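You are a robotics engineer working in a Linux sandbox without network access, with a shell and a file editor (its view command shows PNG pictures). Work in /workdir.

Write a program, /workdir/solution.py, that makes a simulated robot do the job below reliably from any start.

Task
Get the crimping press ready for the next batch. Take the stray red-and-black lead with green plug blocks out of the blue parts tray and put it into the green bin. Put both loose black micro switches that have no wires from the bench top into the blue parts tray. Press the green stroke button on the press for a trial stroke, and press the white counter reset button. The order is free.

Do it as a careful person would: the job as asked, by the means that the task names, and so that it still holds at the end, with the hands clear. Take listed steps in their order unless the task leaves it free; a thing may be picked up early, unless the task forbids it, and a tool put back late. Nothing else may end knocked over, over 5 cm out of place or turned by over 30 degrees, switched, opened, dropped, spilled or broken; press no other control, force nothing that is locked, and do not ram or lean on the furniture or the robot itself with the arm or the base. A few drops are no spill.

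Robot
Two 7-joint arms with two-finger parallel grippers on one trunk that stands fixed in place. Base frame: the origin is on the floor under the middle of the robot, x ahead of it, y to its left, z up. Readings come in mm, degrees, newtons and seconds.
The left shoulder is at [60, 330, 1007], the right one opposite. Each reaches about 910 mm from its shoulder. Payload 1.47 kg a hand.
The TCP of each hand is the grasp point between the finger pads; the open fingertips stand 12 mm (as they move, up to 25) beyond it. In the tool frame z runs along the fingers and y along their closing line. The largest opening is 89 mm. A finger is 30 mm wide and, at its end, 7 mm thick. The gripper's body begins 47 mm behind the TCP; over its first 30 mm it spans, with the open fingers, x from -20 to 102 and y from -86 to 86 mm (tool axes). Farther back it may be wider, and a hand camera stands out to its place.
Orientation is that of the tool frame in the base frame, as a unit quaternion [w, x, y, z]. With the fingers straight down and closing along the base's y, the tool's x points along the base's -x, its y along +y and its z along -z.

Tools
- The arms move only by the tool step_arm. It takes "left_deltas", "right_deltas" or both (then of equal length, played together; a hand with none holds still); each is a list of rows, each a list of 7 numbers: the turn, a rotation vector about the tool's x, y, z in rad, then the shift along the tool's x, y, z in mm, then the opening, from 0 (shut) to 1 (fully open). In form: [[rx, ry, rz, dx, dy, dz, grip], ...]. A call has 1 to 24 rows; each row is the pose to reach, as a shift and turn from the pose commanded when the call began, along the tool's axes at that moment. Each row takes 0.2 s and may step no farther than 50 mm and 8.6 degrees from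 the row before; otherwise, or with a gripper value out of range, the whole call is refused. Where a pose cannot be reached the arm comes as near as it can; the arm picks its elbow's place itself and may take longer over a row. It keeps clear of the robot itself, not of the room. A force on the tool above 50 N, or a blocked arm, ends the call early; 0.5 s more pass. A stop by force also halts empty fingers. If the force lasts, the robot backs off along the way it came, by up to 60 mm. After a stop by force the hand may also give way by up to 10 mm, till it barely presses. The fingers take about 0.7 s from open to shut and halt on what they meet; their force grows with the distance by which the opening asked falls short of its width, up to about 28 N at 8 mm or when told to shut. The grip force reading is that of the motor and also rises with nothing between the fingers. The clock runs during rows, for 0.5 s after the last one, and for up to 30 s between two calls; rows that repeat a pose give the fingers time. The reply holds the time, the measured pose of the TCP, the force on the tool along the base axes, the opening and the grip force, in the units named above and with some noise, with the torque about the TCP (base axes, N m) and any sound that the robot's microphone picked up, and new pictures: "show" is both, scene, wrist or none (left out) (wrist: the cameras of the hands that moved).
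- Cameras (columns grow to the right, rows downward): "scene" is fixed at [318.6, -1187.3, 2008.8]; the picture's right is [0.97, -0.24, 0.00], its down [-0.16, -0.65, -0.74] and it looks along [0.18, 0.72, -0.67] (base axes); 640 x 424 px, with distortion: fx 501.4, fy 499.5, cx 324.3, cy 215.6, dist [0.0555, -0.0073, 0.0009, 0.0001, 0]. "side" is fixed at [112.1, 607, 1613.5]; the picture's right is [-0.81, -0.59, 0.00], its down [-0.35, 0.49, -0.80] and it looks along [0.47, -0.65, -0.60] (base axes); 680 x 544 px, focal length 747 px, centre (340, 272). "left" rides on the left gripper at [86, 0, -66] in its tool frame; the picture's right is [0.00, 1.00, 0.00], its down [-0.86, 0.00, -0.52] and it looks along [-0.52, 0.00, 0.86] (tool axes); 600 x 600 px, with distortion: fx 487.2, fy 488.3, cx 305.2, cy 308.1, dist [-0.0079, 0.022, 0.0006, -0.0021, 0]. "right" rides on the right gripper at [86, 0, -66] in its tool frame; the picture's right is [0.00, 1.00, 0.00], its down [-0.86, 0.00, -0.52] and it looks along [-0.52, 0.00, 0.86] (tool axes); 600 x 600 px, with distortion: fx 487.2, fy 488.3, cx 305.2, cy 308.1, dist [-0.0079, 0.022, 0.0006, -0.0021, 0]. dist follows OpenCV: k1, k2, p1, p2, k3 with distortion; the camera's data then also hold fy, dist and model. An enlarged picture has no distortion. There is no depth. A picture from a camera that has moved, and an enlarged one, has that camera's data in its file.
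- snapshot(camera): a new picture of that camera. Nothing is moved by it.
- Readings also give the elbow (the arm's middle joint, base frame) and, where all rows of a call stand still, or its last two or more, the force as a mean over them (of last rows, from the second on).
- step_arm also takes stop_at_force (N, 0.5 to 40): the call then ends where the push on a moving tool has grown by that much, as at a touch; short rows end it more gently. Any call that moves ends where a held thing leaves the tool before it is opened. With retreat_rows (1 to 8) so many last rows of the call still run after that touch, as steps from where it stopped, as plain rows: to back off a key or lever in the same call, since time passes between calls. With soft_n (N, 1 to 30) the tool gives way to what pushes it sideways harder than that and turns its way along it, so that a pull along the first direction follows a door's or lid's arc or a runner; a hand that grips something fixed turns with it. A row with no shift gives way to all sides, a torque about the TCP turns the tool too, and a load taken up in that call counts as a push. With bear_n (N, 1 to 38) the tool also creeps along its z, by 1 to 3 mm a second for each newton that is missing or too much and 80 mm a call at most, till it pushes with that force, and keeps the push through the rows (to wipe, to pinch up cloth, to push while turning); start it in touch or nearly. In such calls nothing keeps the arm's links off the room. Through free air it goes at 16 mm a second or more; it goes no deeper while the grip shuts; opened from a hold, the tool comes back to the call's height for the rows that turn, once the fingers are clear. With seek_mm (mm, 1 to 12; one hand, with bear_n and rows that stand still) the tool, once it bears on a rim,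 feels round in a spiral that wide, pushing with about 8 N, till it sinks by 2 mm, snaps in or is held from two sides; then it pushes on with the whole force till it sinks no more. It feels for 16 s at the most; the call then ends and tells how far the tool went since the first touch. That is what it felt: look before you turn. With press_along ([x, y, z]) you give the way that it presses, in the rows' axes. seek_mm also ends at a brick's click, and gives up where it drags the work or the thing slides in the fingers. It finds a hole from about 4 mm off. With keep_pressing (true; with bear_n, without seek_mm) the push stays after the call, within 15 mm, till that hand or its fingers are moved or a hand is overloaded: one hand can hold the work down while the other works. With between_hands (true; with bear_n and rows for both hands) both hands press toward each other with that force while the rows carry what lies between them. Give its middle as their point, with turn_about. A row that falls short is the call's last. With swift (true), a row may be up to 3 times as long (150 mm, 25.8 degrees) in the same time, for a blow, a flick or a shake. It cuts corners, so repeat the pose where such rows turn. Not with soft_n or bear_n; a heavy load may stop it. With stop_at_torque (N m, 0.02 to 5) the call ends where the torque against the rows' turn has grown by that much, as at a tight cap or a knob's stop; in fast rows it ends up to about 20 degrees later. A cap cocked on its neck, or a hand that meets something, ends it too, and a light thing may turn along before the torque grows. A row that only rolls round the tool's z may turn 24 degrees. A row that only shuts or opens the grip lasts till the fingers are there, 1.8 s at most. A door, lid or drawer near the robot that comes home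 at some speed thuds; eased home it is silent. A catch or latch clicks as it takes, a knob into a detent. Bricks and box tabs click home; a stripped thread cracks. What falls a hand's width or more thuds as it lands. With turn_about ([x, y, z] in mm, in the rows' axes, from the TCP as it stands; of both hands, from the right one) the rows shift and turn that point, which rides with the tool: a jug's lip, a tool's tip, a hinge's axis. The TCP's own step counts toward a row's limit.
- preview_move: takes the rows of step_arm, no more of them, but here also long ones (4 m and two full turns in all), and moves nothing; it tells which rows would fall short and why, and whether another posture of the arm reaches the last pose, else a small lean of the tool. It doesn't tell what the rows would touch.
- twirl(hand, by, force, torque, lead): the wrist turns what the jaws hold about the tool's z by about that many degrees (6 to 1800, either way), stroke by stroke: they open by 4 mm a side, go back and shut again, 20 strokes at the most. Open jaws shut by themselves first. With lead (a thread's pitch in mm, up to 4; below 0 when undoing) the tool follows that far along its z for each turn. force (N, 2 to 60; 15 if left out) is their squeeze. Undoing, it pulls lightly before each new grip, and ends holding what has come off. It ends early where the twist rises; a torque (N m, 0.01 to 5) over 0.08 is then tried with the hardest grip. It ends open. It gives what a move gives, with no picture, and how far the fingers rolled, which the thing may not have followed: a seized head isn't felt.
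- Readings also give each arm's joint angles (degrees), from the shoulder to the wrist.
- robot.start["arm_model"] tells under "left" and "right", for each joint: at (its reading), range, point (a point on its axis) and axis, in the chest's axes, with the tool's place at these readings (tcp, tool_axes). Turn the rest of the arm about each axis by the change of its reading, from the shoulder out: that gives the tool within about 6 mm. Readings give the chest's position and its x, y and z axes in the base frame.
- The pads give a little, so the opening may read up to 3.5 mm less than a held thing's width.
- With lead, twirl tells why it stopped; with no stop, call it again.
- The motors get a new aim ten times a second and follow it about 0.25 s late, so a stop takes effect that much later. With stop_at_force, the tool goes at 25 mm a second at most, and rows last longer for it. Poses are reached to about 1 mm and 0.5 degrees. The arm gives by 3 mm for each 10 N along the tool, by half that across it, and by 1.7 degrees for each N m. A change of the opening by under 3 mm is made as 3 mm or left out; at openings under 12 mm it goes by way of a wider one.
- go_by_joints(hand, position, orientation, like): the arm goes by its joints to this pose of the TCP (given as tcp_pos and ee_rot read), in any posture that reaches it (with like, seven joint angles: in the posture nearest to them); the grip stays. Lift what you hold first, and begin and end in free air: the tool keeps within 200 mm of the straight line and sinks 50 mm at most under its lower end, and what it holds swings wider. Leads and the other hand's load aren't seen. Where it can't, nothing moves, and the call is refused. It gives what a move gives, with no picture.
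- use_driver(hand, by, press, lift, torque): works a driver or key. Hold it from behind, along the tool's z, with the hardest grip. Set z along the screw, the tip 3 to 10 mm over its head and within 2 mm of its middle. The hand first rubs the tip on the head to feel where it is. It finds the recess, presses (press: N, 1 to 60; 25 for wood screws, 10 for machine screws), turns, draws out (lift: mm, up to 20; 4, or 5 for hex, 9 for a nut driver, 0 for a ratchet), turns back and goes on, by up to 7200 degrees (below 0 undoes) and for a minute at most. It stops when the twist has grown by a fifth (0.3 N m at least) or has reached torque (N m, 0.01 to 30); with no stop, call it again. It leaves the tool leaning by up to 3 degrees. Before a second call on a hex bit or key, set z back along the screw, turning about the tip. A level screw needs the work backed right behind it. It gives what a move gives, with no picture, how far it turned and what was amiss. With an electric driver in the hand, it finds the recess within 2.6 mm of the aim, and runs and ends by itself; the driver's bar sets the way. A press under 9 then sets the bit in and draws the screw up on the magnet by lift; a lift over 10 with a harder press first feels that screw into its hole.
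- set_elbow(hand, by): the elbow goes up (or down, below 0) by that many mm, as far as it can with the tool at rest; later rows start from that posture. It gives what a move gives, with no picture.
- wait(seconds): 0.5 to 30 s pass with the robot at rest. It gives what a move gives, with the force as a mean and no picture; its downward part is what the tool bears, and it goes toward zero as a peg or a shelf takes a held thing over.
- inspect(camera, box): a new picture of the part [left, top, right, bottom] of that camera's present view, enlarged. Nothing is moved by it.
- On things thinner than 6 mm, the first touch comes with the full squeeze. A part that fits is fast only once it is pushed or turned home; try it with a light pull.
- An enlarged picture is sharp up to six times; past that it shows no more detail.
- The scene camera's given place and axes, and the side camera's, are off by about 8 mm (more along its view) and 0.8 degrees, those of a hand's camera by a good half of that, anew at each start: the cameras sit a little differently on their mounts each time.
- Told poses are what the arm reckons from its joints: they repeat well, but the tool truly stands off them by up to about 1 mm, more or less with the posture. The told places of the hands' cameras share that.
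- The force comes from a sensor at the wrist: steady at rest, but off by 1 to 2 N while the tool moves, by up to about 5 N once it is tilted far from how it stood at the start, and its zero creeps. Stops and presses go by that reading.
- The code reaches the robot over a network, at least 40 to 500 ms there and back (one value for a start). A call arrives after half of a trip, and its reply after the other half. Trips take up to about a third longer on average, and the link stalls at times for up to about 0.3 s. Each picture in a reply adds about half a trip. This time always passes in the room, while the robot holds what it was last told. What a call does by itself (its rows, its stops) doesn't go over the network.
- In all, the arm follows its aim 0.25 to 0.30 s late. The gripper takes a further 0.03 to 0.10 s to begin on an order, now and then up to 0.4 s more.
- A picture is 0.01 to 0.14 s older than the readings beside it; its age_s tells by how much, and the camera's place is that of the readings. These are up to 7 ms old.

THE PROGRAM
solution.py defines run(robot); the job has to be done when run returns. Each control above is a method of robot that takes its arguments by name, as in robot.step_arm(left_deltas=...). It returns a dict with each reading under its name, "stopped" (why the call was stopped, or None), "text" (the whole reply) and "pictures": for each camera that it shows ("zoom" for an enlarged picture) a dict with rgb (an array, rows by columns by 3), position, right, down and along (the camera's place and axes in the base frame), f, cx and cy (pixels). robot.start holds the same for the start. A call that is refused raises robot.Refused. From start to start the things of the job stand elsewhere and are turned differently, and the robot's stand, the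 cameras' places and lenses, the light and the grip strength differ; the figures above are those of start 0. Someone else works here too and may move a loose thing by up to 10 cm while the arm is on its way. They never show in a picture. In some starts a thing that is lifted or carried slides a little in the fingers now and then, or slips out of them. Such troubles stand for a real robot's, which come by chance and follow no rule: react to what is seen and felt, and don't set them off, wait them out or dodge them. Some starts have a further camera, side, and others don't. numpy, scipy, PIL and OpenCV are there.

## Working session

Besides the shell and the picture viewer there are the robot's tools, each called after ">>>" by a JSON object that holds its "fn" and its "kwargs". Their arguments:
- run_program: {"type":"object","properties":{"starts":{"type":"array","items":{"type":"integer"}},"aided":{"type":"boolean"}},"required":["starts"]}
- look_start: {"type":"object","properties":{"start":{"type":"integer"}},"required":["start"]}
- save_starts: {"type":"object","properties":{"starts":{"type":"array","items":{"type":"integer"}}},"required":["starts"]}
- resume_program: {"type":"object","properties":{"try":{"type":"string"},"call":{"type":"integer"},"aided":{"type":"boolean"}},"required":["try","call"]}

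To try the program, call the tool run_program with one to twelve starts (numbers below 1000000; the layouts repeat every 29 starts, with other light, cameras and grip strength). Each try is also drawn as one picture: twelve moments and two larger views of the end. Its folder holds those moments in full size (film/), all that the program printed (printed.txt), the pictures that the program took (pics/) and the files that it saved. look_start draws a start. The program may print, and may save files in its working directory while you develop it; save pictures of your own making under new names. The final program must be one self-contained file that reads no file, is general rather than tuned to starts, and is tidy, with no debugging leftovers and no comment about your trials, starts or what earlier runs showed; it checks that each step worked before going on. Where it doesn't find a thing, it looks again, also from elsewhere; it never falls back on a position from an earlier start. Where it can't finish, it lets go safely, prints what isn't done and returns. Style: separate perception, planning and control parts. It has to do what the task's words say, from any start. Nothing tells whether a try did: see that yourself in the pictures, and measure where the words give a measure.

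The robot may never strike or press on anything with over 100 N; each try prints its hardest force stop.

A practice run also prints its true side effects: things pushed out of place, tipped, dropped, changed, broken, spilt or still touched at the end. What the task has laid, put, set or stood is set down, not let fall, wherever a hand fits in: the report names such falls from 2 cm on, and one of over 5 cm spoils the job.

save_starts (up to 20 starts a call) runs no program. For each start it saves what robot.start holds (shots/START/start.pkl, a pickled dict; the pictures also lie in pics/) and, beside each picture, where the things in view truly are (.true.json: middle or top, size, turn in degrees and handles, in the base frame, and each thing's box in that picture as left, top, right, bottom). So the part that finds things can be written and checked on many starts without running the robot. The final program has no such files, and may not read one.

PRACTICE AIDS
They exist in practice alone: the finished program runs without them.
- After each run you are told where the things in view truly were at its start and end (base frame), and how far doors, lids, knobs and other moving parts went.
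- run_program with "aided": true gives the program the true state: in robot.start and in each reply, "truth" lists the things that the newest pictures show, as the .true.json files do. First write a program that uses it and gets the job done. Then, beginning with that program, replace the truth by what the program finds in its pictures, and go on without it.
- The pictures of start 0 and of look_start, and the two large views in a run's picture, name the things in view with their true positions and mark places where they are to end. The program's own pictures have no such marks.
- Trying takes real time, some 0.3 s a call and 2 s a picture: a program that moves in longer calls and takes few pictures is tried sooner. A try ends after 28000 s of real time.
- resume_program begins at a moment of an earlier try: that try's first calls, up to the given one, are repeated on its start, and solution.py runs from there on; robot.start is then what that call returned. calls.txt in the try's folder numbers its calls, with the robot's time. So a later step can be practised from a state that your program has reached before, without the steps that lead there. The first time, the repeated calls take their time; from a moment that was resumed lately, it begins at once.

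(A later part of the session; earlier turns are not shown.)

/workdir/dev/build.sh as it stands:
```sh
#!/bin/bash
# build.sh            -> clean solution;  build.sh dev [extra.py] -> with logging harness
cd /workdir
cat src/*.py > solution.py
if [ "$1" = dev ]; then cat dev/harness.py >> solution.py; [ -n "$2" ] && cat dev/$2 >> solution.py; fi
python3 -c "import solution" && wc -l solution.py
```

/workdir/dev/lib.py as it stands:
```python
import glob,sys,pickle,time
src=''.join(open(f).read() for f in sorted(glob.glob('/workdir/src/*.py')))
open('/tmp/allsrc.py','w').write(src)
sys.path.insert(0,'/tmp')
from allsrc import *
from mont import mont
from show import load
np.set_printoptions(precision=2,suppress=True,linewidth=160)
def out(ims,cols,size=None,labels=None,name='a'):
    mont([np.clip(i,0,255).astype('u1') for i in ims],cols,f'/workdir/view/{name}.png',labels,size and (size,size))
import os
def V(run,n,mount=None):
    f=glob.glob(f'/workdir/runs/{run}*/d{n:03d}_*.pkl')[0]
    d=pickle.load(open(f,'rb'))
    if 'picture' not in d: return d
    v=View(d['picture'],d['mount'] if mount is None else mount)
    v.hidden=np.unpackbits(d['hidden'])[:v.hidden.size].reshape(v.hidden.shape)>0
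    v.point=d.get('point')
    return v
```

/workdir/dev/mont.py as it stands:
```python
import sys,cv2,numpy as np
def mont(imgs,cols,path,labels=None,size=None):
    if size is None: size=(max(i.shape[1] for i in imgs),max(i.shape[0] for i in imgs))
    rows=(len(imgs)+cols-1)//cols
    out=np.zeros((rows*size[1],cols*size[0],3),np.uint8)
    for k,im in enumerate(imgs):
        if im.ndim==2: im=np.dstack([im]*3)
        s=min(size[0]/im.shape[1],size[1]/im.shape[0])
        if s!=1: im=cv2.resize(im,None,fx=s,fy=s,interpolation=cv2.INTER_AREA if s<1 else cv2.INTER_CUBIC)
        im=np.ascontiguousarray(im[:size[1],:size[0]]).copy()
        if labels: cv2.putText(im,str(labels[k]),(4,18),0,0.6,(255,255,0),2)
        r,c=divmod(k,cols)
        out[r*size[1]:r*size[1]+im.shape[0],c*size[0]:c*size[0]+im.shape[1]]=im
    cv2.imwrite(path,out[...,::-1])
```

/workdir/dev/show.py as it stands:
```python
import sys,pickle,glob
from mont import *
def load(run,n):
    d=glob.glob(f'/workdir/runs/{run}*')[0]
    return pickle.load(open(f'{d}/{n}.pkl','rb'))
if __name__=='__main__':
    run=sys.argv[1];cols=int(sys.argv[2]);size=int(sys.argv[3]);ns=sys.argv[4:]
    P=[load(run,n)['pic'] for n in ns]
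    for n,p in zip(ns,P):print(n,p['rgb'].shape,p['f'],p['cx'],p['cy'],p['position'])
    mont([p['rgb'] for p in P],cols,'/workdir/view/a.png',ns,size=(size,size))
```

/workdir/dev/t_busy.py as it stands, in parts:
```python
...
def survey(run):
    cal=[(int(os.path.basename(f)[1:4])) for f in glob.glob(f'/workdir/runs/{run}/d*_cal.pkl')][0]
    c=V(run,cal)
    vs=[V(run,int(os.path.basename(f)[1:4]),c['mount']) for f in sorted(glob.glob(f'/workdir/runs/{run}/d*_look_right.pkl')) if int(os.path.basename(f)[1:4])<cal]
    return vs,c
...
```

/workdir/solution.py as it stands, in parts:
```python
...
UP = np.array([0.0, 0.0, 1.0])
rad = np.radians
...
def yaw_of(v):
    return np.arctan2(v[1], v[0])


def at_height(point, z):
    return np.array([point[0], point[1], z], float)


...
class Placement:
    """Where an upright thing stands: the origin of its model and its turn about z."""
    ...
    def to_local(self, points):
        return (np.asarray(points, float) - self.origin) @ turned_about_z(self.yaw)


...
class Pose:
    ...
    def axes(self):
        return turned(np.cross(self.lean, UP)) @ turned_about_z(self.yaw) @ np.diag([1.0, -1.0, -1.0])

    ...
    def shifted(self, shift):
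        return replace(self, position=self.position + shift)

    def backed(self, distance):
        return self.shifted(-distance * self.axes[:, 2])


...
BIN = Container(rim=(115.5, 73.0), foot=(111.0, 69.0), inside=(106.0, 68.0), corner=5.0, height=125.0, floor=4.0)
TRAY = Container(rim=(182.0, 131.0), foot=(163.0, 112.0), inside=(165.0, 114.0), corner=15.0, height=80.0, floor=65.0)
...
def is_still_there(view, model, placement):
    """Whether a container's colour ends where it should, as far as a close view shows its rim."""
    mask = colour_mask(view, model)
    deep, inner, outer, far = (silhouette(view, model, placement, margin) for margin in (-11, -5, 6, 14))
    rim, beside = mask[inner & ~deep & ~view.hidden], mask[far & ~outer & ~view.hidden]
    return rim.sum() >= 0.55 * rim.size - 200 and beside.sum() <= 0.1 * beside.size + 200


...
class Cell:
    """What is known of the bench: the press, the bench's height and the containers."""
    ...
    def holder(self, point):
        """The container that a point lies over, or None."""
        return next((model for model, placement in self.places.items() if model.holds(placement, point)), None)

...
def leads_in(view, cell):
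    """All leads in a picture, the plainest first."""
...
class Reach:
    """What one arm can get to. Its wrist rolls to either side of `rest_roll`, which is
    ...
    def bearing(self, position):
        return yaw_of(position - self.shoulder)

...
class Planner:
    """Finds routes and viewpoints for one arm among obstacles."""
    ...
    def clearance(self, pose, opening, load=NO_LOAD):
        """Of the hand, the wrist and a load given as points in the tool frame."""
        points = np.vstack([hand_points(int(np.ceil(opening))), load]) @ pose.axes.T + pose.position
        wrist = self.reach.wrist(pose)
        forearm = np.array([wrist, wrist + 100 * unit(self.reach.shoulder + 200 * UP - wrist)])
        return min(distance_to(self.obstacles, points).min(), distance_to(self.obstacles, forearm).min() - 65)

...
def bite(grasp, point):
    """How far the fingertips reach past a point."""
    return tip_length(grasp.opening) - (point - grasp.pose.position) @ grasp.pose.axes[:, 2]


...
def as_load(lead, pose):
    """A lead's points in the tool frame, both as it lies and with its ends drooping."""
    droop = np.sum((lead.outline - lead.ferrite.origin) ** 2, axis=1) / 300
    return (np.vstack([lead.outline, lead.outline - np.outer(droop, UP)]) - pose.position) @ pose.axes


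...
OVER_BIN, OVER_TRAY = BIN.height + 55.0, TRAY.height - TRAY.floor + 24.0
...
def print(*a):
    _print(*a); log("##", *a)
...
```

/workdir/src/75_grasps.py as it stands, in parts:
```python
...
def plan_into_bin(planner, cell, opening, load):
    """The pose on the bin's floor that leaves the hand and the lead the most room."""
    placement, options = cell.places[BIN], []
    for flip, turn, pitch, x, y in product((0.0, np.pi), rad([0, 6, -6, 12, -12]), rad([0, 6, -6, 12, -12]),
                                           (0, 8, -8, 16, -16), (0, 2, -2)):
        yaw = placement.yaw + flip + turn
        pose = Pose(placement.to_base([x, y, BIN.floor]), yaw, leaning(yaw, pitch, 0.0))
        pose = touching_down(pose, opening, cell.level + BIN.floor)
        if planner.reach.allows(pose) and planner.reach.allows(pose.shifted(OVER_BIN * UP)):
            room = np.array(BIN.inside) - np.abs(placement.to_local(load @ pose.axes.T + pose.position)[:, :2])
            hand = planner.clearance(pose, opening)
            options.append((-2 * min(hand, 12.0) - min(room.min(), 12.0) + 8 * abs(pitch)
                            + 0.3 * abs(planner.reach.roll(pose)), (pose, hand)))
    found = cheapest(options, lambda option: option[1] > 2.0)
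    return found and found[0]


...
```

```bash
cd /workdir && wc -l src/*.py && python3 -m pyflakes solution.py 2>/dev/null | head; cd dev && cat > t_off.py <<'EOF'
from lib import *
from t_busy import survey
def T_(name,f,*a):
    t=time.time(); r=f(*a); print(name,'%.1fs'%(time.time()-t)); return r
for run,zn in [('005_start7',19),('005_start5',22)]:
    vs,c=survey(run); T=V(run,1)
    cell=Cell(Placement(c['press'][0],0.0),c['level'])
    for m in (TRAY,BIN): cell.places[m]=T_('cont',find_container,vs,m,cell.level)
    print(cell.places.values(),[t['centre'] for t in T if t['name'].startswith('parts')])
    print([[is_still_there(v,m,Placement(p.origin+d,p.yaw)) for v in vs] for m,p in cell.places.items() for d in ([0,0,0],[12,12,0])])
    L=T_('leads',lambda:[l for v in vs for l in leads_in(v,cell)])
    for l in L: print('  ',l.ferrite,l.likeness,len(l.outline),cell.holder(l.ferrite.origin) is TRAY)
    pl=Planner(Reach(np.array([60,-330,1007.]),0.0),cell.obstacles)
    lead=max([l for l in L if cell.holder(l.ferrite.origin)],key=lambda l:len(l.outline))
    g=T_('lg',plan_lead_grasp,pl,lead); print(g,bite(g,lead.ferrite.origin))
    load=as_load(lead,g.pose); print(load.min(0),load.max(0))
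    p=T_('bin',plan_into_bin,pl,cell,22.7,load); print(p,cell.places[BIN].to_local(p.position),pl.clearance(p,22.7))
    print(T_('route',pl.route,g.pose.backed(60),p.shifted(OVER_BIN*UP),0,load))
    print(T_('vp',pl.viewpoint,lead.ferrite.origin,pl.reach.bearing(lead.ferrite.origin)+rad(120),rad(15),380))
    v=V(run,zn); sw=[t['centre'] for t in T if t['name'].startswith('spare')][0]
    s=[s for s in T_('sw',switches_near,v,at_height(sw,cell.level),20) if s.is_loose][0]
    cl=T_('clutter',Clutter,v,s,cell.level)
    g=T_('sg',plan_switch_grasp,pl,s,cl,cell.level,[]); print(g,np.degrees(yaw_of(s.axes[:,0])),s.centre)
    print(T_('tray',plan_into_tray,pl,cell,g.pose.backed(60),26,[]))
EOF
python3 t_off.py
```

```text
   95 src/10_geometry.py
  106 src/20_models.py
  188 src/30_camera.py
  130 src/40_press.py
  113 src/45_containers.py
  173 src/50_switches.py
   56 src/55_lead.py
  133 src/70_planning.py
  111 src/75_grasps.py
   90 src/80_control.py
   93 src/85_pressjob.py
  250 src/90_benchjob.py
   24 src/99_run.py
 1562 total
cont 0.3s
cont 0.3s
dict_values([Placement(origin=array([753.24, -91.15, 755.79]), yaw=np.float64(1.7577243340032487)), Placement(origin=array([ 514.38, -506.69,  755.79]), yaw=np.float64(2.9394191767727365))]) [[515.0, -506.0, 812.0], [753.0, -89.0, 790.0]]
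[[np.True_, np.True_, np.True_, np.True_, np.True_, np.True_, np.True_], [np.False_, np.False_, np.False_, np.False_, np.False_, np.True_, np.True_], [np.True_, np.True_, np.True_, np.True_, np.True_, np.True_, np.True_], [np.False_, np.False_, np.False_, np.False_, np.False_, np.False_, np.False_]]
leads 5.8s
   Placement(origin=array([ 734.05, -415.89,  762.79]), yaw=np.float32(-1.5036136)) 0.45828822 82 False
   Placement(origin=array([ 733.8 , -415.93,  762.79]), yaw=np.float32(-1.5055635)) 0.4568997 81 False
   Placement(origin=array([ 715.61, -123.09,  827.79]), yaw=np.float32(-1.2026861)) 0.7327287 96 True
   Placement(origin=array([ 732.78, -414.87,  762.79]), yaw=np.float32(-1.5156466)) 0.5683092 177 False
   Placement(origin=array([ 732.44, -414.66,  762.79]), yaw=np.float32(-1.5128483)) 0.56696385 175 False
   Placement(origin=array([ 715.24, -120.74,  827.79]), yaw=np.float32(-1.2076255)) 0.74119383 203 True
   Placement(origin=array([ 730.29, -412.82,  762.79]), yaw=np.float32(-1.5329239)) 0.6698451 132 False
   Placement(origin=array([ 715.83, -118.92,  827.79]), yaw=np.float32(-1.2165304)) 0.7262198 295 True
   Placement(origin=array([ 731.28, -410.99,  762.79]), yaw=np.float32(-1.5078359)) 0.6375298 114 False
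   Placement(origin=array([ 731.21, -411.17,  762.79]), yaw=np.float32(-1.5080905)) 0.6349441 114 False
   Placement(origin=array([ 730.69, -409.26,  762.79]), yaw=np.float32(-1.5278399)) 0.53075564 162 False
   Placement(origin=array([ 811.48, -407.82,  762.79]), yaw=np.float32(-1.5232285)) 0.73962194 139 False
   Placement(origin=array([ 811.75, -407.67,  762.79]), yaw=np.float32(-1.5252773)) 0.73932624 139 False
   Placement(origin=array([ 730.95, -407.67,  762.79]), yaw=np.float32(-1.527415)) 0.71199906 149 False
   Placement(origin=array([ 731.48, -407.82,  762.79]), yaw=np.float32(-1.5257455)) 0.6974163 148 False
   Placement(origin=array([ 728.03, -412.53,  762.79]), yaw=np.float32(-1.5106579)) 0.5559579 156 False
   Placement(origin=array([ 730.4 , -412.6 ,  762.79]), yaw=np.float32(-1.5121253)) 0.5544194 159 False
lg 0.1s
Grasp(pose=Pose(position=array([ 715.83, -118.92,  845.6 ]), yaw=np.float32(-1.2165304), lean=array([0., 0., 0.])), opening=27.0, width=16.0) 7.0000000000000355
[-73.63 -73.39  17.82] [93.26  3.82 60.3 ]
bin 1.1s
Pose(position=array([ 498.7 , -503.48,  784.74]), yaw=np.float64(5.871572320123209), lean=array([0., 0., 0.])) [16.    0.   28.95] 5.70383739863297
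route 0.2s
[Pose(position=array([ 687.28, -128.11, 1004.74]), yaw=np.float32(-1.2165304), lean=array([0., 0., 0.])), Pose(position=array([ 498.7 , -503.48, 1004.74]), yaw=np.float64(5.871572320123209), lean=array([0., 0., 0.])), Pose(position=array([ 498.7 , -503.48,  964.74]), yaw=np.float64(5.871572320123209), lean=array([0., 0., 0.]))]
vp 0.1s
Pose(position=array([ 683.13, -119.7 , 1017.07]), yaw=np.float64(2.405779242753638), lean=array([-0.07,  0.23,  0.  ]))
sw 0.9s
clutter 0.7s
sg 0.5s
Grasp(pose=Pose(position=array([ 498.6 , -146.  ,  780.32]), yaw=np.float64(0.4537856055185254), lean=array([0., 0., 0.])), opening=np.float64(32.30000000000001), width=np.float64(20.30000000000001)) -154.0 [ 498.6  -146.    758.99]
tray 0.0s
Pose(position=array([ 694.28, -102.3 ,  845.64]), yaw=np.float64(0.4537856055185254), lean=array([0., 0., 0.]))
cont 0.3s
cont 0.2s
dict_values([Placement(origin=array([754.28, 158.72, 750.54]), yaw=np.float64(1.7596595295967419)), Placement(origin=array([ 535.94, -392.18,  750.54]), yaw=np.float64(1.071539976979173))]) [[536.0, -391.0, 812.0], [754.0, 161.0, 790.0]]
[[np.True_, np.True_, np.True_, np.True_, np.True_, np.True_, np.True_], [np.False_, np.False_, np.False_, np.False_, np.False_, np.False_, np.True_], [np.True_, np.True_, np.True_, np.True_, np.True_, np.True_, np.True_], [np.False_, np.False_, np.True_, np.True_, np.False_, np.False_, np.False_]]
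leads 5.6s
   Placement(origin=array([ 733.47, -165.14,  757.54]), yaw=np.float32(-1.5141455)) 0.5542234 146 False
   Placement(origin=array([ 733.09, -165.25,  757.54]), yaw=np.float32(-1.5107744)) 0.5523827 146 False
   Placement(origin=array([722.14, 131.38, 822.54]), yaw=np.float32(-1.2269485)) 0.7341839 74 True
   Placement(origin=array([ 730.63, -161.32,  757.54]), yaw=np.float32(-1.5200257)) 0.63625056 94 False
   Placement(origin=array([ 730.49, -160.73,  757.54]), yaw=np.float32(-1.5199836)) 0.63279825 93 False
   Placement(origin=array([721.2 , 131.89, 822.54]), yaw=np.float32(-1.2197732)) 0.6085759 141 True
   Placement(origin=array([ 811.8 , -158.78,  757.54]), yaw=np.float32(-1.5367702)) 0.7137804 129 False
   Placement(origin=array([ 811.87, -158.96,  757.54]), yaw=np.float32(-1.536246)) 0.712557 129 False
   Placement(origin=array([ 731.  , -157.18,  757.54]), yaw=np.float32(-1.5296894)) 0.52737725 85 False
   Placement(origin=array([ 732.67, -157.36,  757.54]), yaw=np.float32(-1.5271325)) 0.46308836 81 False
   Placement(origin=array([ 730.2 , -161.17,  757.54]), yaw=np.float32(-1.521845)) 0.5555928 125 False
   Placement(origin=array([ 730.  , -161.  ,  757.54]), yaw=np.float32(-1.5214987)) 0.5429983 126 False
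lg 0.1s
Grasp(pose=Pose(position=array([712.22, 128.6 , 846.22]), yaw=np.float32(1.9218196), lean=array([0.36, 0.13, 0.  ])), opening=27.0, width=16.0) -0.7327947547227822
[-83.72  -5.71  25.55] [74.83 69.87 89.86]
bin 2.1s
Pose(position=array([ 535.88, -395.26,  781.07]), yaw=np.float64(0.8621004667398533), lean=array([0.07, 0.08, 0.  ])) [-2.73 -1.42 30.54] 4.966673881089015
route 0.2s
[Pose(position=array([ 682.97,  115.06, 1001.07]), yaw=np.float32(1.9218196), lean=array([0.36, 0.13, 0.  ])), Pose(position=array([ 535.88, -395.26, 1001.07]), yaw=np.float64(0.8621004667398533), lean=array([0.07, 0.08, 0.  ])), Pose(position=array([ 535.88, -395.26,  961.07]), yaw=np.float64(0.8621004667398533), lean=array([0.07, 0.08, 0.  ]))]
vp 0.0s
Pose(position=array([ 598.52,   86.09, 1072.22]), yaw=np.float64(2.704156316275684), lean=array([0.09, 0.36, 0.  ]))
sw 1.0s
clutter 0.7s
sg 0.5s
Grasp(pose=Pose(position=array([450.  , 166.6 , 775.07]), yaw=np.float64(1.5707963267948966), lean=array([0., 0., 0.])), opening=np.float64(32.299999999999955), width=np.float64(20.299999999999955)) 90.0 [450.   176.6  753.74]
tray 0.0s
Pose(position=array([694.9 , 106.41, 846.55]), yaw=np.float64(1.5707963267948966), lean=array([0.23, 0.16, 0.  ]))
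```

```bash
cd /workdir && sed -i 's/product((0.0, np.pi), rad(\[0, 6, -6, 12, -12\]), rad(\[0, 6, -6, 12, -12\]),/product((0.0, np.pi), rad(np.arange(-18, 19, 6)), rad([0, 6, -6, 12, -12]),/' src/75_grasps.py && dev/build.sh dev
```

```text
1613 solution.py
```

>>> {"fn": "run_program", "kwargs": {"starts": [0,5]}}

```text
start 0: the program ran to its end; ended at 260 s after 141 calls; force stops 0; side effects: none; picture: runs/006_start0/film.png
truly, at the start (base frame, mm): ferrite of the front lead middle [728.0, -62.0, 822.0], turned -76.0 degrees; parts bin middle [544.0, -489.0, 812.0], turned -53.0 degrees; spare micro switch middle [479.0, -303.0, 753.0], turned -162.0 degrees; parts tray middle [754.0, -39.0, 790.0], turned -78.0 degrees; spare micro switch middle [677.0, -305.0, 753.0], turned -12.0 degrees; stroke button middle [610.0, 198.0, 1128.0], slid to -0.0 (shut 0.0, open 4.0); counter reset button middle [610.0, 248.0, 1128.0], slid to -0.0 (shut 0.0, open 4.0); press power switch middle [606.0, 299.0, 1128.0], turned to 90.0 degrees (shut 0.0, open 90.0); terminal reel middle [569.0, 300.0, 1500.0], turned to 0.0 degrees (shut -190.0, open 360.0); press ram middle [619.0, 237.0, 944.0], slid to 0.0 (shut 0.0, open 30.0)
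truly, at the end (base frame, mm): ferrite of the front lead middle [549.0, -490.0, 761.0], turned -155.0 degrees; parts bin middle [544.0, -489.0, 812.0], turned -53.0 degrees; spare micro switch middle [704.0, -88.0, 818.0], turned -162.0 degrees; parts tray middle [754.0, -39.0, 790.0], turned -78.0 degrees; spare micro switch middle [718.0, -160.0, 818.0], turned -12.0 degrees; stroke button middle [610.0, 198.0, 1128.0], slid to -0.0 (shut 0.0, open 4.0); counter reset button middle [610.0, 248.0, 1128.0], slid to -0.0 (shut 0.0, open 4.0); press power switch middle [606.0, 299.0, 1128.0], turned to 90.0 degrees (shut 0.0, open 90.0); terminal reel middle [569.0, 300.0, 1500.0], turned to 0.0 degrees (shut -190.0, open 360.0)
truly, parts that move: stroke button slides from 0 (shut) to 4 (open) mm: -0 at the start, -0 to 4 on the way, -0 at the end; counter reset button slides from 0 (shut) to 4 (open) mm: -0 at the start, -0 to 4 on the way, -0 at the end; press power switch turns from 0 (shut) to 90 (open) degrees: 90 at the start, 90 to 90 on the way, 90 at the end; terminal reel turns from -190 (shut) to 360 (open) degrees: 0 at the start, 0 to 0 on the way, 0 at the end; press ram slides from 0 (shut) to 30 (open) mm: 0 at the start, 0 to 0 on the way, 0 at the end; sixteenth switch lever turns from 0 (shut) to 16 (open) degrees: -0 at the start, -0 to -0 on the way, -0 at the end; spent carrier strip turns from -25 (shut) to 40 (open) degrees: -23.7 at the start, -23.7 to -23.7 on the way, -23.7 at the end; ninth switch lever turns from 0 (shut) to 16 (open) degrees: -0 at the start, -0 to -0 on the way, -0 at the end
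The press is ready.

start 5: the program ran to its end; ended at 282 s after 153 calls; force stops 0; side effects: none; picture: runs/006_start5/film.png
truly, at the start (base frame, mm): ferrite of the front lead middle [724.0, 130.0, 822.0], turned -70.0 degrees; parts bin middle [536.0, -391.0, 812.0], turned -29.0 degrees; spare micro switch middle [450.0, 175.0, 753.0], turned 90.0 degrees; parts tray middle [754.0, 161.0, 790.0], turned -79.0 degrees; spare micro switch middle [537.0, -194.0, 753.0], turned 135.0 degrees; stroke button middle [610.0, 398.0, 1128.0], slid to -0.0 (shut 0.0, open 4.0); counter reset button middle [610.0, 448.0, 1128.0], slid to -0.0 (shut 0.0, open 4.0); press power switch middle [606.0, 499.0, 1128.0], turned to 90.0 degrees (shut 0.0, open 90.0); terminal reel middle [569.0, 500.0, 1500.0], turned to 0.0 degrees (shut -190.0, open 360.0)
truly, at the end (base frame, mm): ferrite of the front lead middle [537.0, -396.0, 761.0], turned -130.0 degrees; parts bin middle [536.0, -391.0, 812.0], turned -29.0 degrees; spare micro switch middle [702.0, 121.0, 818.0], turned 92.0 degrees; parts tray middle [754.0, 161.0, 790.0], turned -79.0 degrees; spare micro switch middle [717.0, 38.0, 818.0], turned 137.0 degrees; stroke button middle [610.0, 398.0, 1128.0], slid to -0.0 (shut 0.0, open 4.0); counter reset button middle [610.0, 448.0, 1128.0], slid to -0.0 (shut 0.0, open 4.0); press power switch middle [606.0, 499.0, 1128.0], turned to 90.0 degrees (shut 0.0, open 90.0); terminal reel middle [569.0, 500.0, 1500.0], turned to 0.0 degrees (shut -190.0, open 360.0); press ram middle [619.0, 437.0, 944.0], slid to 0.0 (shut 0.0, open 30.0); red wire middle [523.0, -438.0, 758.0]
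truly, parts that move: stroke button slides from 0 (shut) to 4 (open) mm: -0 at the start, -0 to 4 on the way, -0 at the end; counter reset button slides from 0 (shut) to 4 (open) mm: -0 at the start, -0 to 4 on the way, -0 at the end; press power switch turns from 0 (shut) to 90 (open) degrees: 90 at the start, 90 to 90 on the way, 90 at the end; terminal reel turns from -190 (shut) to 360 (open) degrees: 0 at the start, 0 to 0 on the way, 0 at the end; press ram slides from 0 (shut) to 30 (open) mm: 0 at the start, 0 to 0 on the way, 0 at the end; sixteenth switch lever turns from 0 (shut) to 16 (open) degrees: -0 at the start, -0 to -0 on the way, -0 at the end; ninth switch lever turns from 0 (shut) to 16 (open) degrees: -0 at the start, -0 to -0 on the way, -0 at the end; spent carrier strip turns from -25 (shut) to 40 (open) degrees: -23.7 at the start, -23.7 to -23.7 on the way, -23.7 at the end
The press is ready.
```

View /workdir/runs/006_start5/film.png

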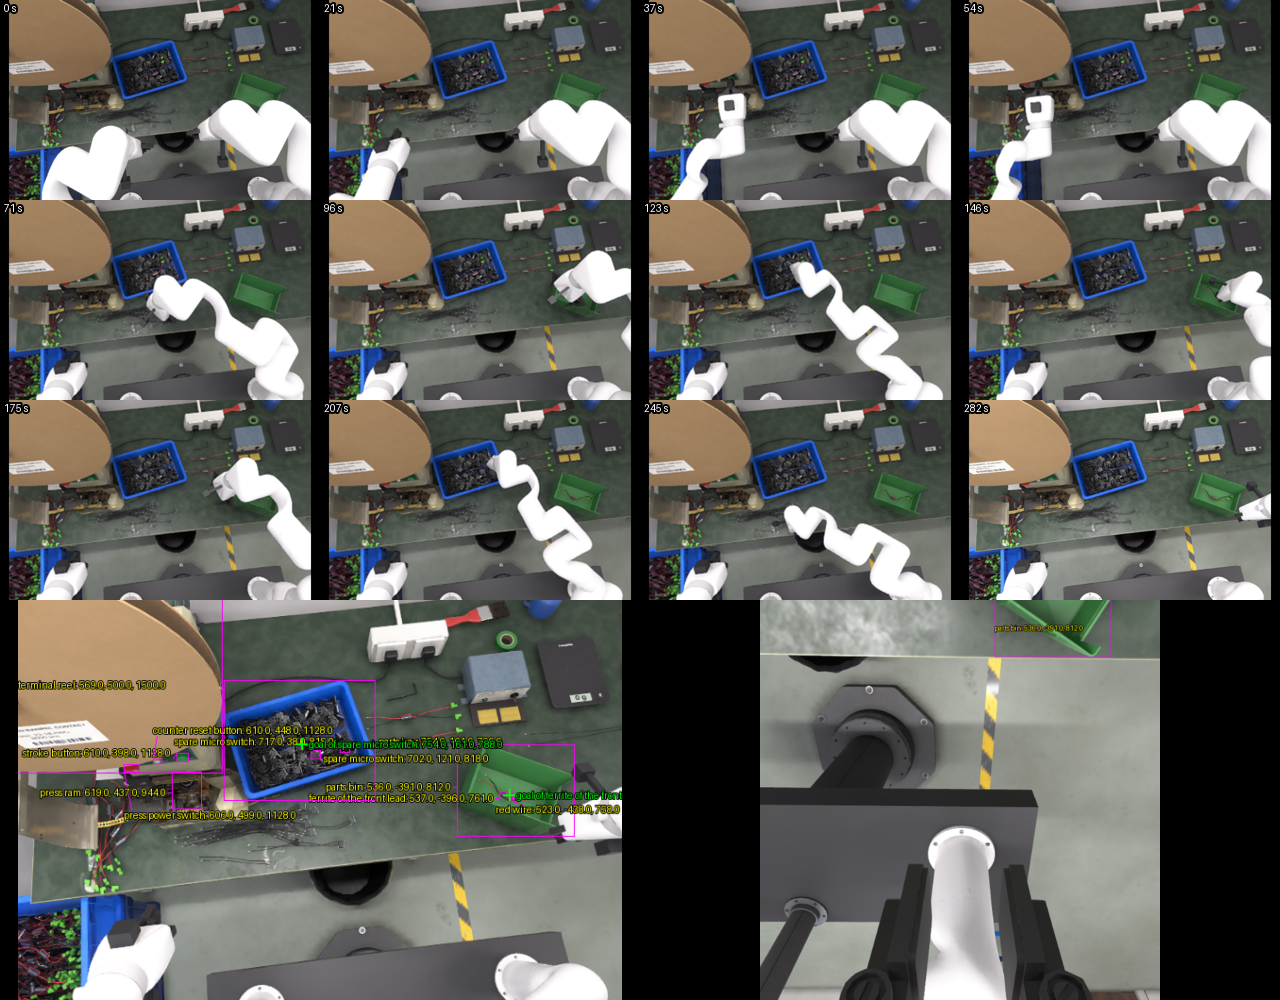

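```bash
cd /workdir && cut -c1-190 runs/006_start5/log.txt | grep -v '^  look' | awk 'NR>8' | grep -v 'leads_near' | head -150
```

```text
> calibrate 1.8s [[-3.7 -0.8  0.  -0.   0.   0. ]; (846, 3)]2
> locate_panel 0.1s [ 609.4  398.3 1127.2] 0.6
  l t21 n3 [ 366.8  424.6 1237.4] y-170 l44 m0.3 [  86  -87  -16  126  -68  111 -129] F [ 0.6 -0.1 -0.4] w0.0  
  l t23 n8 [ 500.1  397.  1117.6] y-179 l90 m0.5 [  63 -115  -74  161 -146   50 -129] F [ 0.7 -0.2 -0.1] w0.0  
  l t24 n1 [ 534.7  397.7 1127.6] y-180 l90 m0.6 [  70 -107  -71  154 -148   49 -123] F [ 0.9  0.2 -0.2] w0.0  
  l t26 n3 [ 568.6  398.  1126.5] y-179 l90 m0.8 [  75 -101  -71  148 -151   47 -116] F [ 0.8 -0.4  0. ] w0.0  
  l t30 n22 [ 583.   398.9 1127. ] y-180 l90 m7.2 [  77  -96  -72  144 -152   44 -112] F [-0.7  0.2 -0.1] w0.0 stopped in row 17 (left hand): the force on the tool changed by as much as was 
  l t31 n3 [ 583.5  398.9 1127. ] y-179 l90 m0.5 [  77  -96  -72  144 -152   45 -112] F [-0.7  0.3 -0.3] w0.0  
  l t33 n3 [ 584.7  398.9 1127. ] y-179 l90 m0.2 [  77  -96  -72  144 -152   45 -112] F [-1.5  0.9 -0.1] w0.0  
  l t34 n3 [ 584.9  398.9 1127. ] y-180 l90 m0.8 [  77  -96  -72  144 -152   45 -112] F [-1.6  0.7 -0.1] w0.0  
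  l t36 n3 [ 585.1  398.8 1127. ] y-179 l90 m0.8 [  77  -96  -72  144 -152   45 -112] F [-4.4  1.4  0. ] w0.0  
  l t37 n3 [ 585.2  398.8 1127. ] y-179 l90 m0.9 [  77  -96  -72  144 -152   45 -112] F [-7.5  2.1 -0.2] w0.0  
  l t38 n4 [ 538.1  397.1 1127.4] y-179 l90 m3.0 [  68  -97  -70  152 -149   43 -112] F [ 0.9 -0.2  0. ] w0.0  
  l t40 n1 [ 500.   397.5 1117.5] y-179 l90 m0.4 [  58  -99  -71  159 -147   41 -114] F [ 1.1 -0.2  0. ] w0.0  
> counter_changed 0.0s True
  l t41 n2 [ 535.2  446.1 1127.3] y-180 l90 m1.0 [  62  -97  -72  148 -145   35 -118] F [ 0.8  0.  -0.6] w0.0  
  l t43 n3 [ 567.7  447.6 1127.9] y-179 l90 m0.5 [  69  -97  -73  143 -147   36 -118] F [0.6 0.  0.1] w0.0  
  l t47 n23 [ 580.9  447.1 1127.8] y-179 l90 m8.8 [  72  -96  -73  140 -148   36 -117] F [ 0.1  0.3 -0.3] w0.0 stopped in row 16 (left hand): the force on the tool changed by as much as was 
  l t48 n3 [ 581.   447.  1127.9] y-179 l90 m0.9 [  72  -96  -73  140 -148   36 -117] F [-1.9 -0.6  0. ] w0.0  
  l t49 n3 [ 581.8  447.1 1127.8] y-179 l90 m0.2 [  72  -96  -73  140 -148   36 -117] F [-3.2 -0.3 -0.1] w0.0  
  l t51 n3 [ 582.1  447.1 1127.8] y-179 l90 m0.7 [  72  -96  -73  140 -148   36 -117] F [-4.  -0.2  0. ] w0.0  
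  l t52 n3 [ 582.7  446.9 1127.9] y-179 l90 m0.5 [  72  -96  -73  140 -148   36 -117] F [-5.8  0.2  0. ] w0.0  
  l t54 n3 [ 583.1  446.9 1127.9] y-179 l90 m0.6 [  72  -96  -73  140 -149   36 -117] F [-6.7  0.4 -0.1] w0.0  
  l t55 n3 [ 583.7  446.8 1128. ] y-179 l90 m0.4 [  73  -96  -73  140 -149   36 -117] F [-8.5  0.7 -0.1] w0.0  click
  l t56 n3 [ 584.1  446.8 1128. ] y-179 l90 m0.6 [  73  -96  -73  140 -149   36 -117] F [-9.5  0.6 -0.2] w0.0  
  l t58 n3 [ 585.1  447.  1128. ] y-179 l90 m0.2 [  73  -96  -73  140 -149   36 -117] F [-11.4   0.6  -0.2] w0.0  
  l t59 n3 [ 585.5  447.  1128. ] y-179 l90 m0.6 [  73  -96  -73  140 -149   36 -117] F [-12.4   0.8  -0.2] w0.0  
  l t60 n3 [ 585.5  447.  1128.1] y-179 l90 m1.0 [  73  -96  -73  140 -149   36 -117] F [-15.8   1.1  -0.2] w0.0  
  l t62 n4 [ 540.1  447.2 1128.1] y-180 l90 m5.4 [  63  -96  -72  147 -146   34 -118] F [ 0.7 -0.3 -0.2] w0.0  
  l t63 n2 [ 499.6  398.2 1116.6] y-179 l90 m1.3 [  58  -99  -71  159 -147   40 -113] F [ 0.3 -0.2 -0.2] w0.0  
> counter_is_zero 0.0s True
  l t66 n6 [ 349.6  397.1 1181.4] y179 l55 m1.3 [  42  -91  -23  152  -52   68 -152] F [ 0.5 -0.3  0.2] w0.0  
  l t67 n4 [ 290.   440.6 1207.1] y-180 l35 m0.5 [  42  -80  -19  130  -37   94 -161] F [ 1.  -0.4 -0.6] w0.0  
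  r t68 n3 [ 320.   -16.3 1269.6] y180 l0 m0.2 [  45    0    5   64    0  115 -130] F [-0.3  0.4 -0.1] w88.9  
  r t71 n9 [ 446.9  143.6 1069.2] y130 l9 m1.2 [ 45  28   3  63   7  88 -82] F [-0.3  0.3 -0.2] w88.9  
  r t74 n7 [ 543.6   46.4 1120. ] y90 l6 m1.5 [ 38  31  -5  50   8  95 -55] F [-0.2  0.2  0.2] w88.9  
  r t78 n17 [ 636.7   -5.2 1132. ] y-5 l21 m1.1 [ 46  24 -23  67   9  70  30] F [-0.4 -0.4  0.1] w88.9  
  r t83 n17 [ 573.6  -38.7 1110. ] y-100 l6 m1.2 [ 56  28 -39  61  12  93 123] F [-0.5  0.5  0. ] w88.9  
  r t86 n9 [ 515.9 -422.9 1121.1] y-100 l7 m0.8 [ 44  -2 -50  93  -9  89  93] F [-0.6  0.   0.1] w88.9  
  r t90 n15 [ 664.5 -293.1 1124.9] y-10 l9 m2.2 [ 32  25 -40  66  15  85   6] F [-0.3 -0.2  0. ] w88.9  
  r t96 n21 [ 474.8 -196.6 1120.7] y120 l7 m0.7 [  39   -6  -23   98    4   90 -104] F [-0.7 -0.3 -0.2] w88.9  
> calibrate 2.9s [[-2.  -5.6 -2.4  0.   0.  -0. ]; (368, 3)]2
> bench_level 0.0s 749.8641741149622
> find_container 0.2s [754.7 158.6 749.9] 100.9
> find_container 0.2s [ 536.4 -392.1  749.9] 61.6
  r t109 n8 [ 599.2   83.3 1072.8] y155 l21 m1.6 [  44   31  -17   64   25   72 -130] F [-0.3 -0.2 -0.2] w88.9  
> plan_lead_grasp 0.1s [715.7 125.9 845.6] y109 lean[20.8  7.1] o27.0 w16.0
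  r t112 n3 [ 599.    83.1 1073. ] y155 l21 m0.3 [  44   30  -17   65   25   72 -130] F [0.1 0.1 0.3] w26.8  
  r t115 n10 [693.8 117.3 900.2] y109 l22 m1.8 [ 51  57 -30  54  22  52 -80] F [-0.3 -0.3 -0.6] w26.8  
> plan_lead_grasp 0.1s [717.4 123.3 845.6] y110 lean[20.7  7.5] o27.0 w16.0
  r t118 n3 [711.5 121.5 863.2] y110 l22 m1.2 [ 48  64 -27  46  22  52 -81] F [-0.6  0.1  0.5] w26.8  
  r t119 n1 [711.2 121.6 862. ] y110 l22 m0.7 [ 48  64 -27  46  22  52 -81] F [-0.4  0.2  0.4] w26.8  
  r t123 n23 [718.  123.1 844.9] y110 l22 m8.2 [ 46  68 -26  41  22  53 -80] F [-0.8  0.5  0.8] w26.8 stopped in row 19 (right hand): the force on the tool changed by as much as was asked; t
  r t125 n3 [718.2 123.1 844.9] y110 l22 m0.5 [ 46  68 -26  41  22  52 -80] F [-0.6  0.4  0.1] w26.8  
  r t126 n3 [717.1 123.7 845.3] y110 l22 m1.3 [ 46  68 -26  42  22  52 -80] F [-0.1  0.5  0.5] w13.2  
  r t129 n8 [712.8 122.1 858.4] y110 l22 m0.7 [ 47  65 -27  45  21  52 -81] F [-0.5  0.7 -0.2] w13.2  
  r t130 n4 [696.3 115.3 900.8] y110 l22 m0.6 [ 50  57 -27  53  20  53 -81] F [-0.6  0.2 -0.4] w12.8  
> plan_into_bin 2.8s [ 532.6 -402.2  780.5] y50 lean[3.9 4.6]
  r t135 n3 [ 687.4  109.2 1000.8] y110 l22 m0.9 [ 48  53 -27  44  17  66 -79] F [-0.5  0.   0.5] w12.8  
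  r t138 n12 [ 532.9 -401.8 1001.2] y49 l6 m0.9 [ 40  -3 -50 114   4  65 -61] F [-0.4  0.3  0. ] w12.3  
  r t139 n1 [ 532.  -402.8  960.2] y49 l6 m0.9 [ 40   0 -50 119   5  58 -63] F [-0.8  0.1 -0.1] w12.3  
> is_still_there 0.0s True
  r t141 n1 [ 533.3 -402.   960.4] y49 l6 m0.8 [ 40   0 -50 119   6  58 -64] F [-0.5 -0.1  0.1] w12.3  
  r t146 n24 [ 532.5 -402.2  840.7] y50 l6 m0.6 [ 34  14 -45 127  23  42 -77] F [-0.4  0.2  0.2] w12.3  
  r t149 n9 [ 533.1 -401.9  797.2] y49 l6 m1.0 [ 31  21 -42 128  32  37 -84] F [-0.4  0.1  0.2] w12.3  
  r t152 n24 [ 533.3 -401.6  787.3] y49 l6 m18.9 [ 30  22 -40 128  34  36 -85] F [-0.4  0.   0.4] w12.3 stopped in row 11 (right hand): the force on the tool changed by as much as was asked;
  r t153 n3 [ 532.4 -401.7  787.1] y49 l6 m0.9 [ 30  22 -40 128  34  36 -85] F [-0.4  0.   0.5] w12.3  
  r t155 n3 [ 532.4 -401.7  787.1] y49 l6 m0.0 [ 30  22 -40 128  34  36 -85] F [-0.6 -0.1  0.3] w18.5  
  r t157 n6 [ 532.1 -403.   797.1] y49 l6 m0.6 [ 31  21 -41 128  32  37 -84] F [-0.6  0.2 -0.1] w18.5  
  r t159 n9 [ 533.  -401.9  960.4] y50 l6 m0.6 [ 37   0 -48 119   6  59 -64] F [-0.2  0.2  0.6] w18.5  
  r t161 n3 [ 533.  -402.   960.5] y50 l6 m0.1 [ 37   0 -48 119   6  59 -64] F [-0.2  0.3  0.5] w88.9  
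  r t164 n11 [ 520.6 -370.3 1029.7] y111 l16 m0.6 [  32    5  -46  102   16   84 -128] F [-0.7  0.   0.1] w88.9  
> busy_spots 2.3s [[ 766.4 -372.9  749.9]; [ 539.4 -196.9  749.9]; [ 806.4 -374.9  749.9]; [462.4  78.1 749.9]; [522.4  43.1 749.9]; [449.4 169.1 749.9]]26
  r t169 n3 [ 520.6 -370.3 1029.4] y111 l16 m0.3 [  32    5  -46  102   16   84 -128] F [-0.6 -0.2  0. ] w88.9  
  r t171 n6 [ 734.8 -310.8 1003.8] y86 l12 m1.4 [  23   42  -44   62   38   80 -102] F [-0.4 -0.5  0.6] w88.9  
  zoom 24 [ 766.4 -372.9  749.9]
> switches_near 1.0s []0
  r t175 n7 [ 522.  -139.4 1003.4] y106 l9 m2.2 [ 62   5 -45 107  14  69 -94] F [-0.3 -0.3  0.7] w88.9  
  zoom 26 [ 539.4 -196.9  749.9]
> switches_near 1.1s [[ 535.  -194.5  753.1] y136 up[0. 0. 1.] s0.68 w0.00]1
> switches_near 0.7s [[ 535.  -194.5  753.1] y136 up[0. 0. 1.] s0.68 w0.00]1
> plan_switch_grasp 0.6s [ 532.7 -192.2  776.5] y316 lean[ 5.8 -5.6] o32.3 w20.3
  r t180 n3 [ 522.4 -139.1 1003.7] y106 l9 m0.6 [ 61   5 -45 107  14  69 -94] F [-0.4 -0.2  0.4] w32.3  
  r t185 n22 [ 525.8 -183.1  849.7] y-32 l7 m0.8 [ 77  21 -60 125  18  42  38] F [-0.3  0.2  0.5] w32.3  
  r t186 n2 [ 527.1 -186.4  835.9] y-44 l8 m0.4 [ 79  25 -62 126  22  41  48] F [-0.5  0.1  0.3] w32.3  
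> confirmed 0.0s [ 535.4 -192.5  753.1] y136 up[0. 0. 1.] s0.59 w1.00
  r t188 n3 [ 530.7 -188.   794.6] y-44 l8 m0.8 [ 72  30 -54 126  28  36  44] F [-0.4  0.1  0.3] w32.3  
  r t189 n1 [ 531.7 -188.6  794.5] y-44 l8 m0.7 [ 72  30 -53 126  29  36  43] F [0.  0.3 0.4] w32.3  
  r t193 n23 [ 532.9 -190.2  776.4] y-44 l8 m9.0 [ 69  32 -50 125  31  34  42] F [-0.5 -0.2  0.8] w32.3 stopped in row 17 (right hand): the force on the tool changed by as much as was asked;
  r t195 n3 [ 533.  -190.2  777.7] y-44 l8 m0.4 [ 69  32 -50 125  31  34  42] F [-0.3  0.1  0.3] w32.3  
  r t196 n3 [ 533.  -190.2  777.7] y-44 l8 m0.0 [ 69  32 -50 125  31  34  42] F [-0.2  0.1  0.3] w20.9  
  r t198 n7 [ 531.4 -189.   791.4] y-44 l8 m0.3 [ 71  30 -53 126  29  35  44] F [-0.4  0.3  0.4] w20.9  
  r t200 n3 [ 526.5 -184.8  836.1] y-44 l8 m0.7 [ 79  24 -60 126  21  40  49] F [-0.6  0.   0.4] w20.9  
> plan_into_tray 0.0s [708.9  34.9 845.4] y-44 lean[13.9  7.8]
  r t201 n2 [ 527.2 -184.3  884.4] y-44 l8 m0.9 [ 85  18 -68 124  13  46  54] F [-0.2  0.6  0.4] w20.9  
  r t203 n7 [709.5  34.2 884. ] y-44 l16 m1.1 [ 50  56 -40  61  38  58  57] F [0.  0.3 0.9] w20.9  
  r t204 n1 [708.9  34.4 884.8] y-44 l16 m0.6 [ 51  56 -40  61  38  58  57] F [ 0.  -0.2  0.3] w20.9  
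> is_still_there 0.0s True
  r t206 n1 [709.2  35.4 884.7] y-43 l16 m1.2 [ 51  56 -40  61  38  58  57] F [-0.2  0.1  0.3] w20.9  
  r t207 n1 [708.4  34.5 884.6] y-44 l16 m0.7 [ 50  56 -39  61  38  58  57] F [0.1 0.  0.1] w20.9  
  r t208 n5 [708.9  35.6 861.4] y-44 l16 m0.7 [ 51  57 -39  63  39  55  56] F [0.  0.4 0.2] w20.9  
  r t213 n24 [709.   34.7 844.4] y-44 l16 m11.0 [ 51  58 -38  63  39  53  56] F [-0.1  0.1  0.8] w20.9 stopped in row 18 (right hand): the force on the tool changed by as much as was asked; 
  r t214 n3 [709.1  34.8 844.4] y-44 l16 m0.2 [ 51  58 -38  63  39  53  56] F [-0.1  0.2  0.4] w20.9  
  r t216 n3 [709.1  34.8 844.7] y-44 l16 m0.3 [ 51  58 -38  63  39  53  56] F [-0.3  0.6  1.1] w26.8  
  r t218 n5 [706.9  33.1 854.2] y-44 l16 m0.4 [ 51  57 -38  64  39  54  56] F [0.1 0.2 0.1] w26.8  
  r t219 n2 [708.7  34.7 884.5] y-44 l16 m0.3 [ 50  56 -39  61  37  58  58] F [-0.4  0.1  0.4] w26.8  
  r t221 n3 [708.5  35.2 884.6] y-44 l16 m0.5 [ 50  56 -39  61  37  58  58] F [-0.4  0.2  0.3] w88.9  
  r t226 n20 [ 779.8 -328.3  963.1] y87 l12 m0.8 [  4  52 -16  43  22  78 -95] F [-0.2  0.1  0. ] w88.9  
  zoom 30 [ 806.4 -374.9  749.9]
> switches_near 1.0s []0
  r t232 n13 [ 421.   120.  1004.2] y135 l9 m1.7 [ 49  20  -2  86  10  74 -90] F [-0.3 -0.1  0.3] w88.9  
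  zoom 32 [462.4  78.1 749.9]
> switches_near 1.0s [[457.2  77.7 753.1] y-92 up[0. 0. 1.] s0.59 w0.89]1
  zoom 33 [522.4  43.1 749.9]
> switches_near 1.1s [[519.6  38.7 753.1] y-60 up[0. 0. 1.] s0.64 w0.84]1
  zoom 34 [449.4 169.1 749.9]
> switches_near 1.1s [[449.8 175.9 753.1] y90 up[0. 0. 1.] s0.74 w0.00]1
> switches_near 0.8s [[449.8 175.9 753.1] y90 up[0. 0. 1.] s0.74 w0.00; [477.8 198.7 753.2] y-108 up[ 0.  0. -1.] s0.51 w0.75]2
> plan_switch_grasp 0.6s [449.8 165.9 774.4] y90 lean[0. 0.] o32.3 w20.3
  r t241 n3 [ 420.2  120.  1004.5] y135 l9 m0.9 [ 49  19  -2  86  10  74 -90] F [-0.5  0.1  0.2] w32.3  
  r t244 n8 [450.5 165.9 834.3] y90 l0 m0.7 [ 59  40 -10  83   8  58 -43] F [-0.2 -0.3  0.7] w32.3  
> confirmed 0.0s [449.  175.9 753.1] y90 up[0. 0. 1.] s0.60 w1.00
  r t245 n3 [448.2 166.7 792. ] y90 l0 m1.2 [ 59  43  -9  85   8  52 -43] F [-0.5  0.1  0.5] w32.3  
  r t246 n1 [448.9 165.3 792.3] y90 l0 m0.8 [ 59  42  -9  86   8  52 -43] F [-0.6  0.1  0.3] w32.3  
  r t247 n1 [449.1 165.4 792.4] y90 l0 m0.7 [ 59  43  -9  85   8  53 -42] F [-0.6 -0.2  0.6] w32.3  
  r t251 n23 [449.7 166.3 776.3] y90 l0 m10.9 [ 58  44  -9  85   8  51 -43] F [-0.8  0.1  1.2] w31.9 stopped in row 16 (right hand): the force on the tool changed by as much as was asked; th
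  r t253 n3 [449.7 166.6 777.3] y90 l0 m0.3 [ 58  44  -9  85   8  51 -43] F [-0.4  0.   0.3] w32.3  
  r t254 n3 [449.7 166.5 777.3] y90 l0 m0.1 [ 58  44  -9  85   8  51 -43] F [-0.4  0.1  0.3] w20.5  
  r t256 n7 [449.9 166.2 791.5] y90 l0 m0.4 [ 58  43  -9  85   8  52 -42] F [-0.3 -0.2  0.2] w20.5  
  r t258 n3 [448.5 165.9 834.2] y90 l0 m0.6 [ 59  39  -9  84   7  58 -42] F [-0.2  0.   0.1] w20.5  
> plan_into_tray 0.0s [695.3 106.2 845.9] y90 lean[13.2  9.1]
  r t259 n2 [448.4 165.8 883.8] y90 l0 m1.1 [ 58  36  -9  81   6  64 -41] F [-0.3  0.2 -0.2] w20.5  
  r t261 n6 [694.9 108.7 886.7] y90 l16 m3.1 [ 38  60  -9  44  10  60 -59] F [-0.6  0.5  0.9] w20.5  
  r t262 n1 [696.2 105.1 884.9] y90 l16 m1.4 [ 39  60 -10  44   9  60 -58] F [-0.4  0.4  0.3] w20.5  
> is_still_there 0.0s True
  r t263 n1 [695.  106.2 884.7] y90 l16 m0.5 [ 39  59 -10  46  10  59 -58] F [-0.4  0.2  0.5] w20.5  
  r t265 n5 [695.2 105.7 861.4] y90 l16 m0.7 [ 38  60  -9  49  10  56 -59] F [-0.1  0.2  0.7] w20.5  
  r t270 n23 [695.4 106.4 844.6] y90 l16 m10.7 [ 39  61  -9  49   9  54 -59] F [-0.3  0.1  1.1] w20.5 stopped in row 18 (right hand): the force on the tool changed by as much as was asked; t
  r t271 n3 [695.4 106.4 844.6] y90 l16 m0.1 [ 39  61  -9  49   9  54 -59] F [-0.2  0.   0.5] w20.5  
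  r t272 n3 [695.9 106.4 845.1] y90 l16 m0.7 [ 39  61  -9  49   9  54 -59] F [0.5 0.1 1.7] w26.4  
  r t274 n6 [693.9 104.8 854.2] y90 l16 m0.6 [ 39  60  -9  50   9  55 -59] F [-0.4  0.1  0.3] w26.8  
  r t276 n2 [694.6 105.5 884.8] y90 l16 m1.0 [ 38  59  -9  46   9  59 -58] F [-0.1  0.3  0.1] w26.8  
  r t277 n2 [688.6 102.2 908.7] y90 l16 m0.7 [ 39  55  -9  49   8  60 -58] F [-0.4 -0.1  0.3] w26.8  
  r t278 n3 [680.5  96.9 964.5] y90 l16 m0.5 [ 38  52  -9  46   8  67 -58] F [-0.6  0.   0.4] w26.8  
  r t282 n16 [ 360.7 -330.7 1158.4] y0 l0 m1.8 [ 29 -34 -18 114 -10  98  12] F [-0.3  0.3  0. ] w26.8  
## The press is ready.
```

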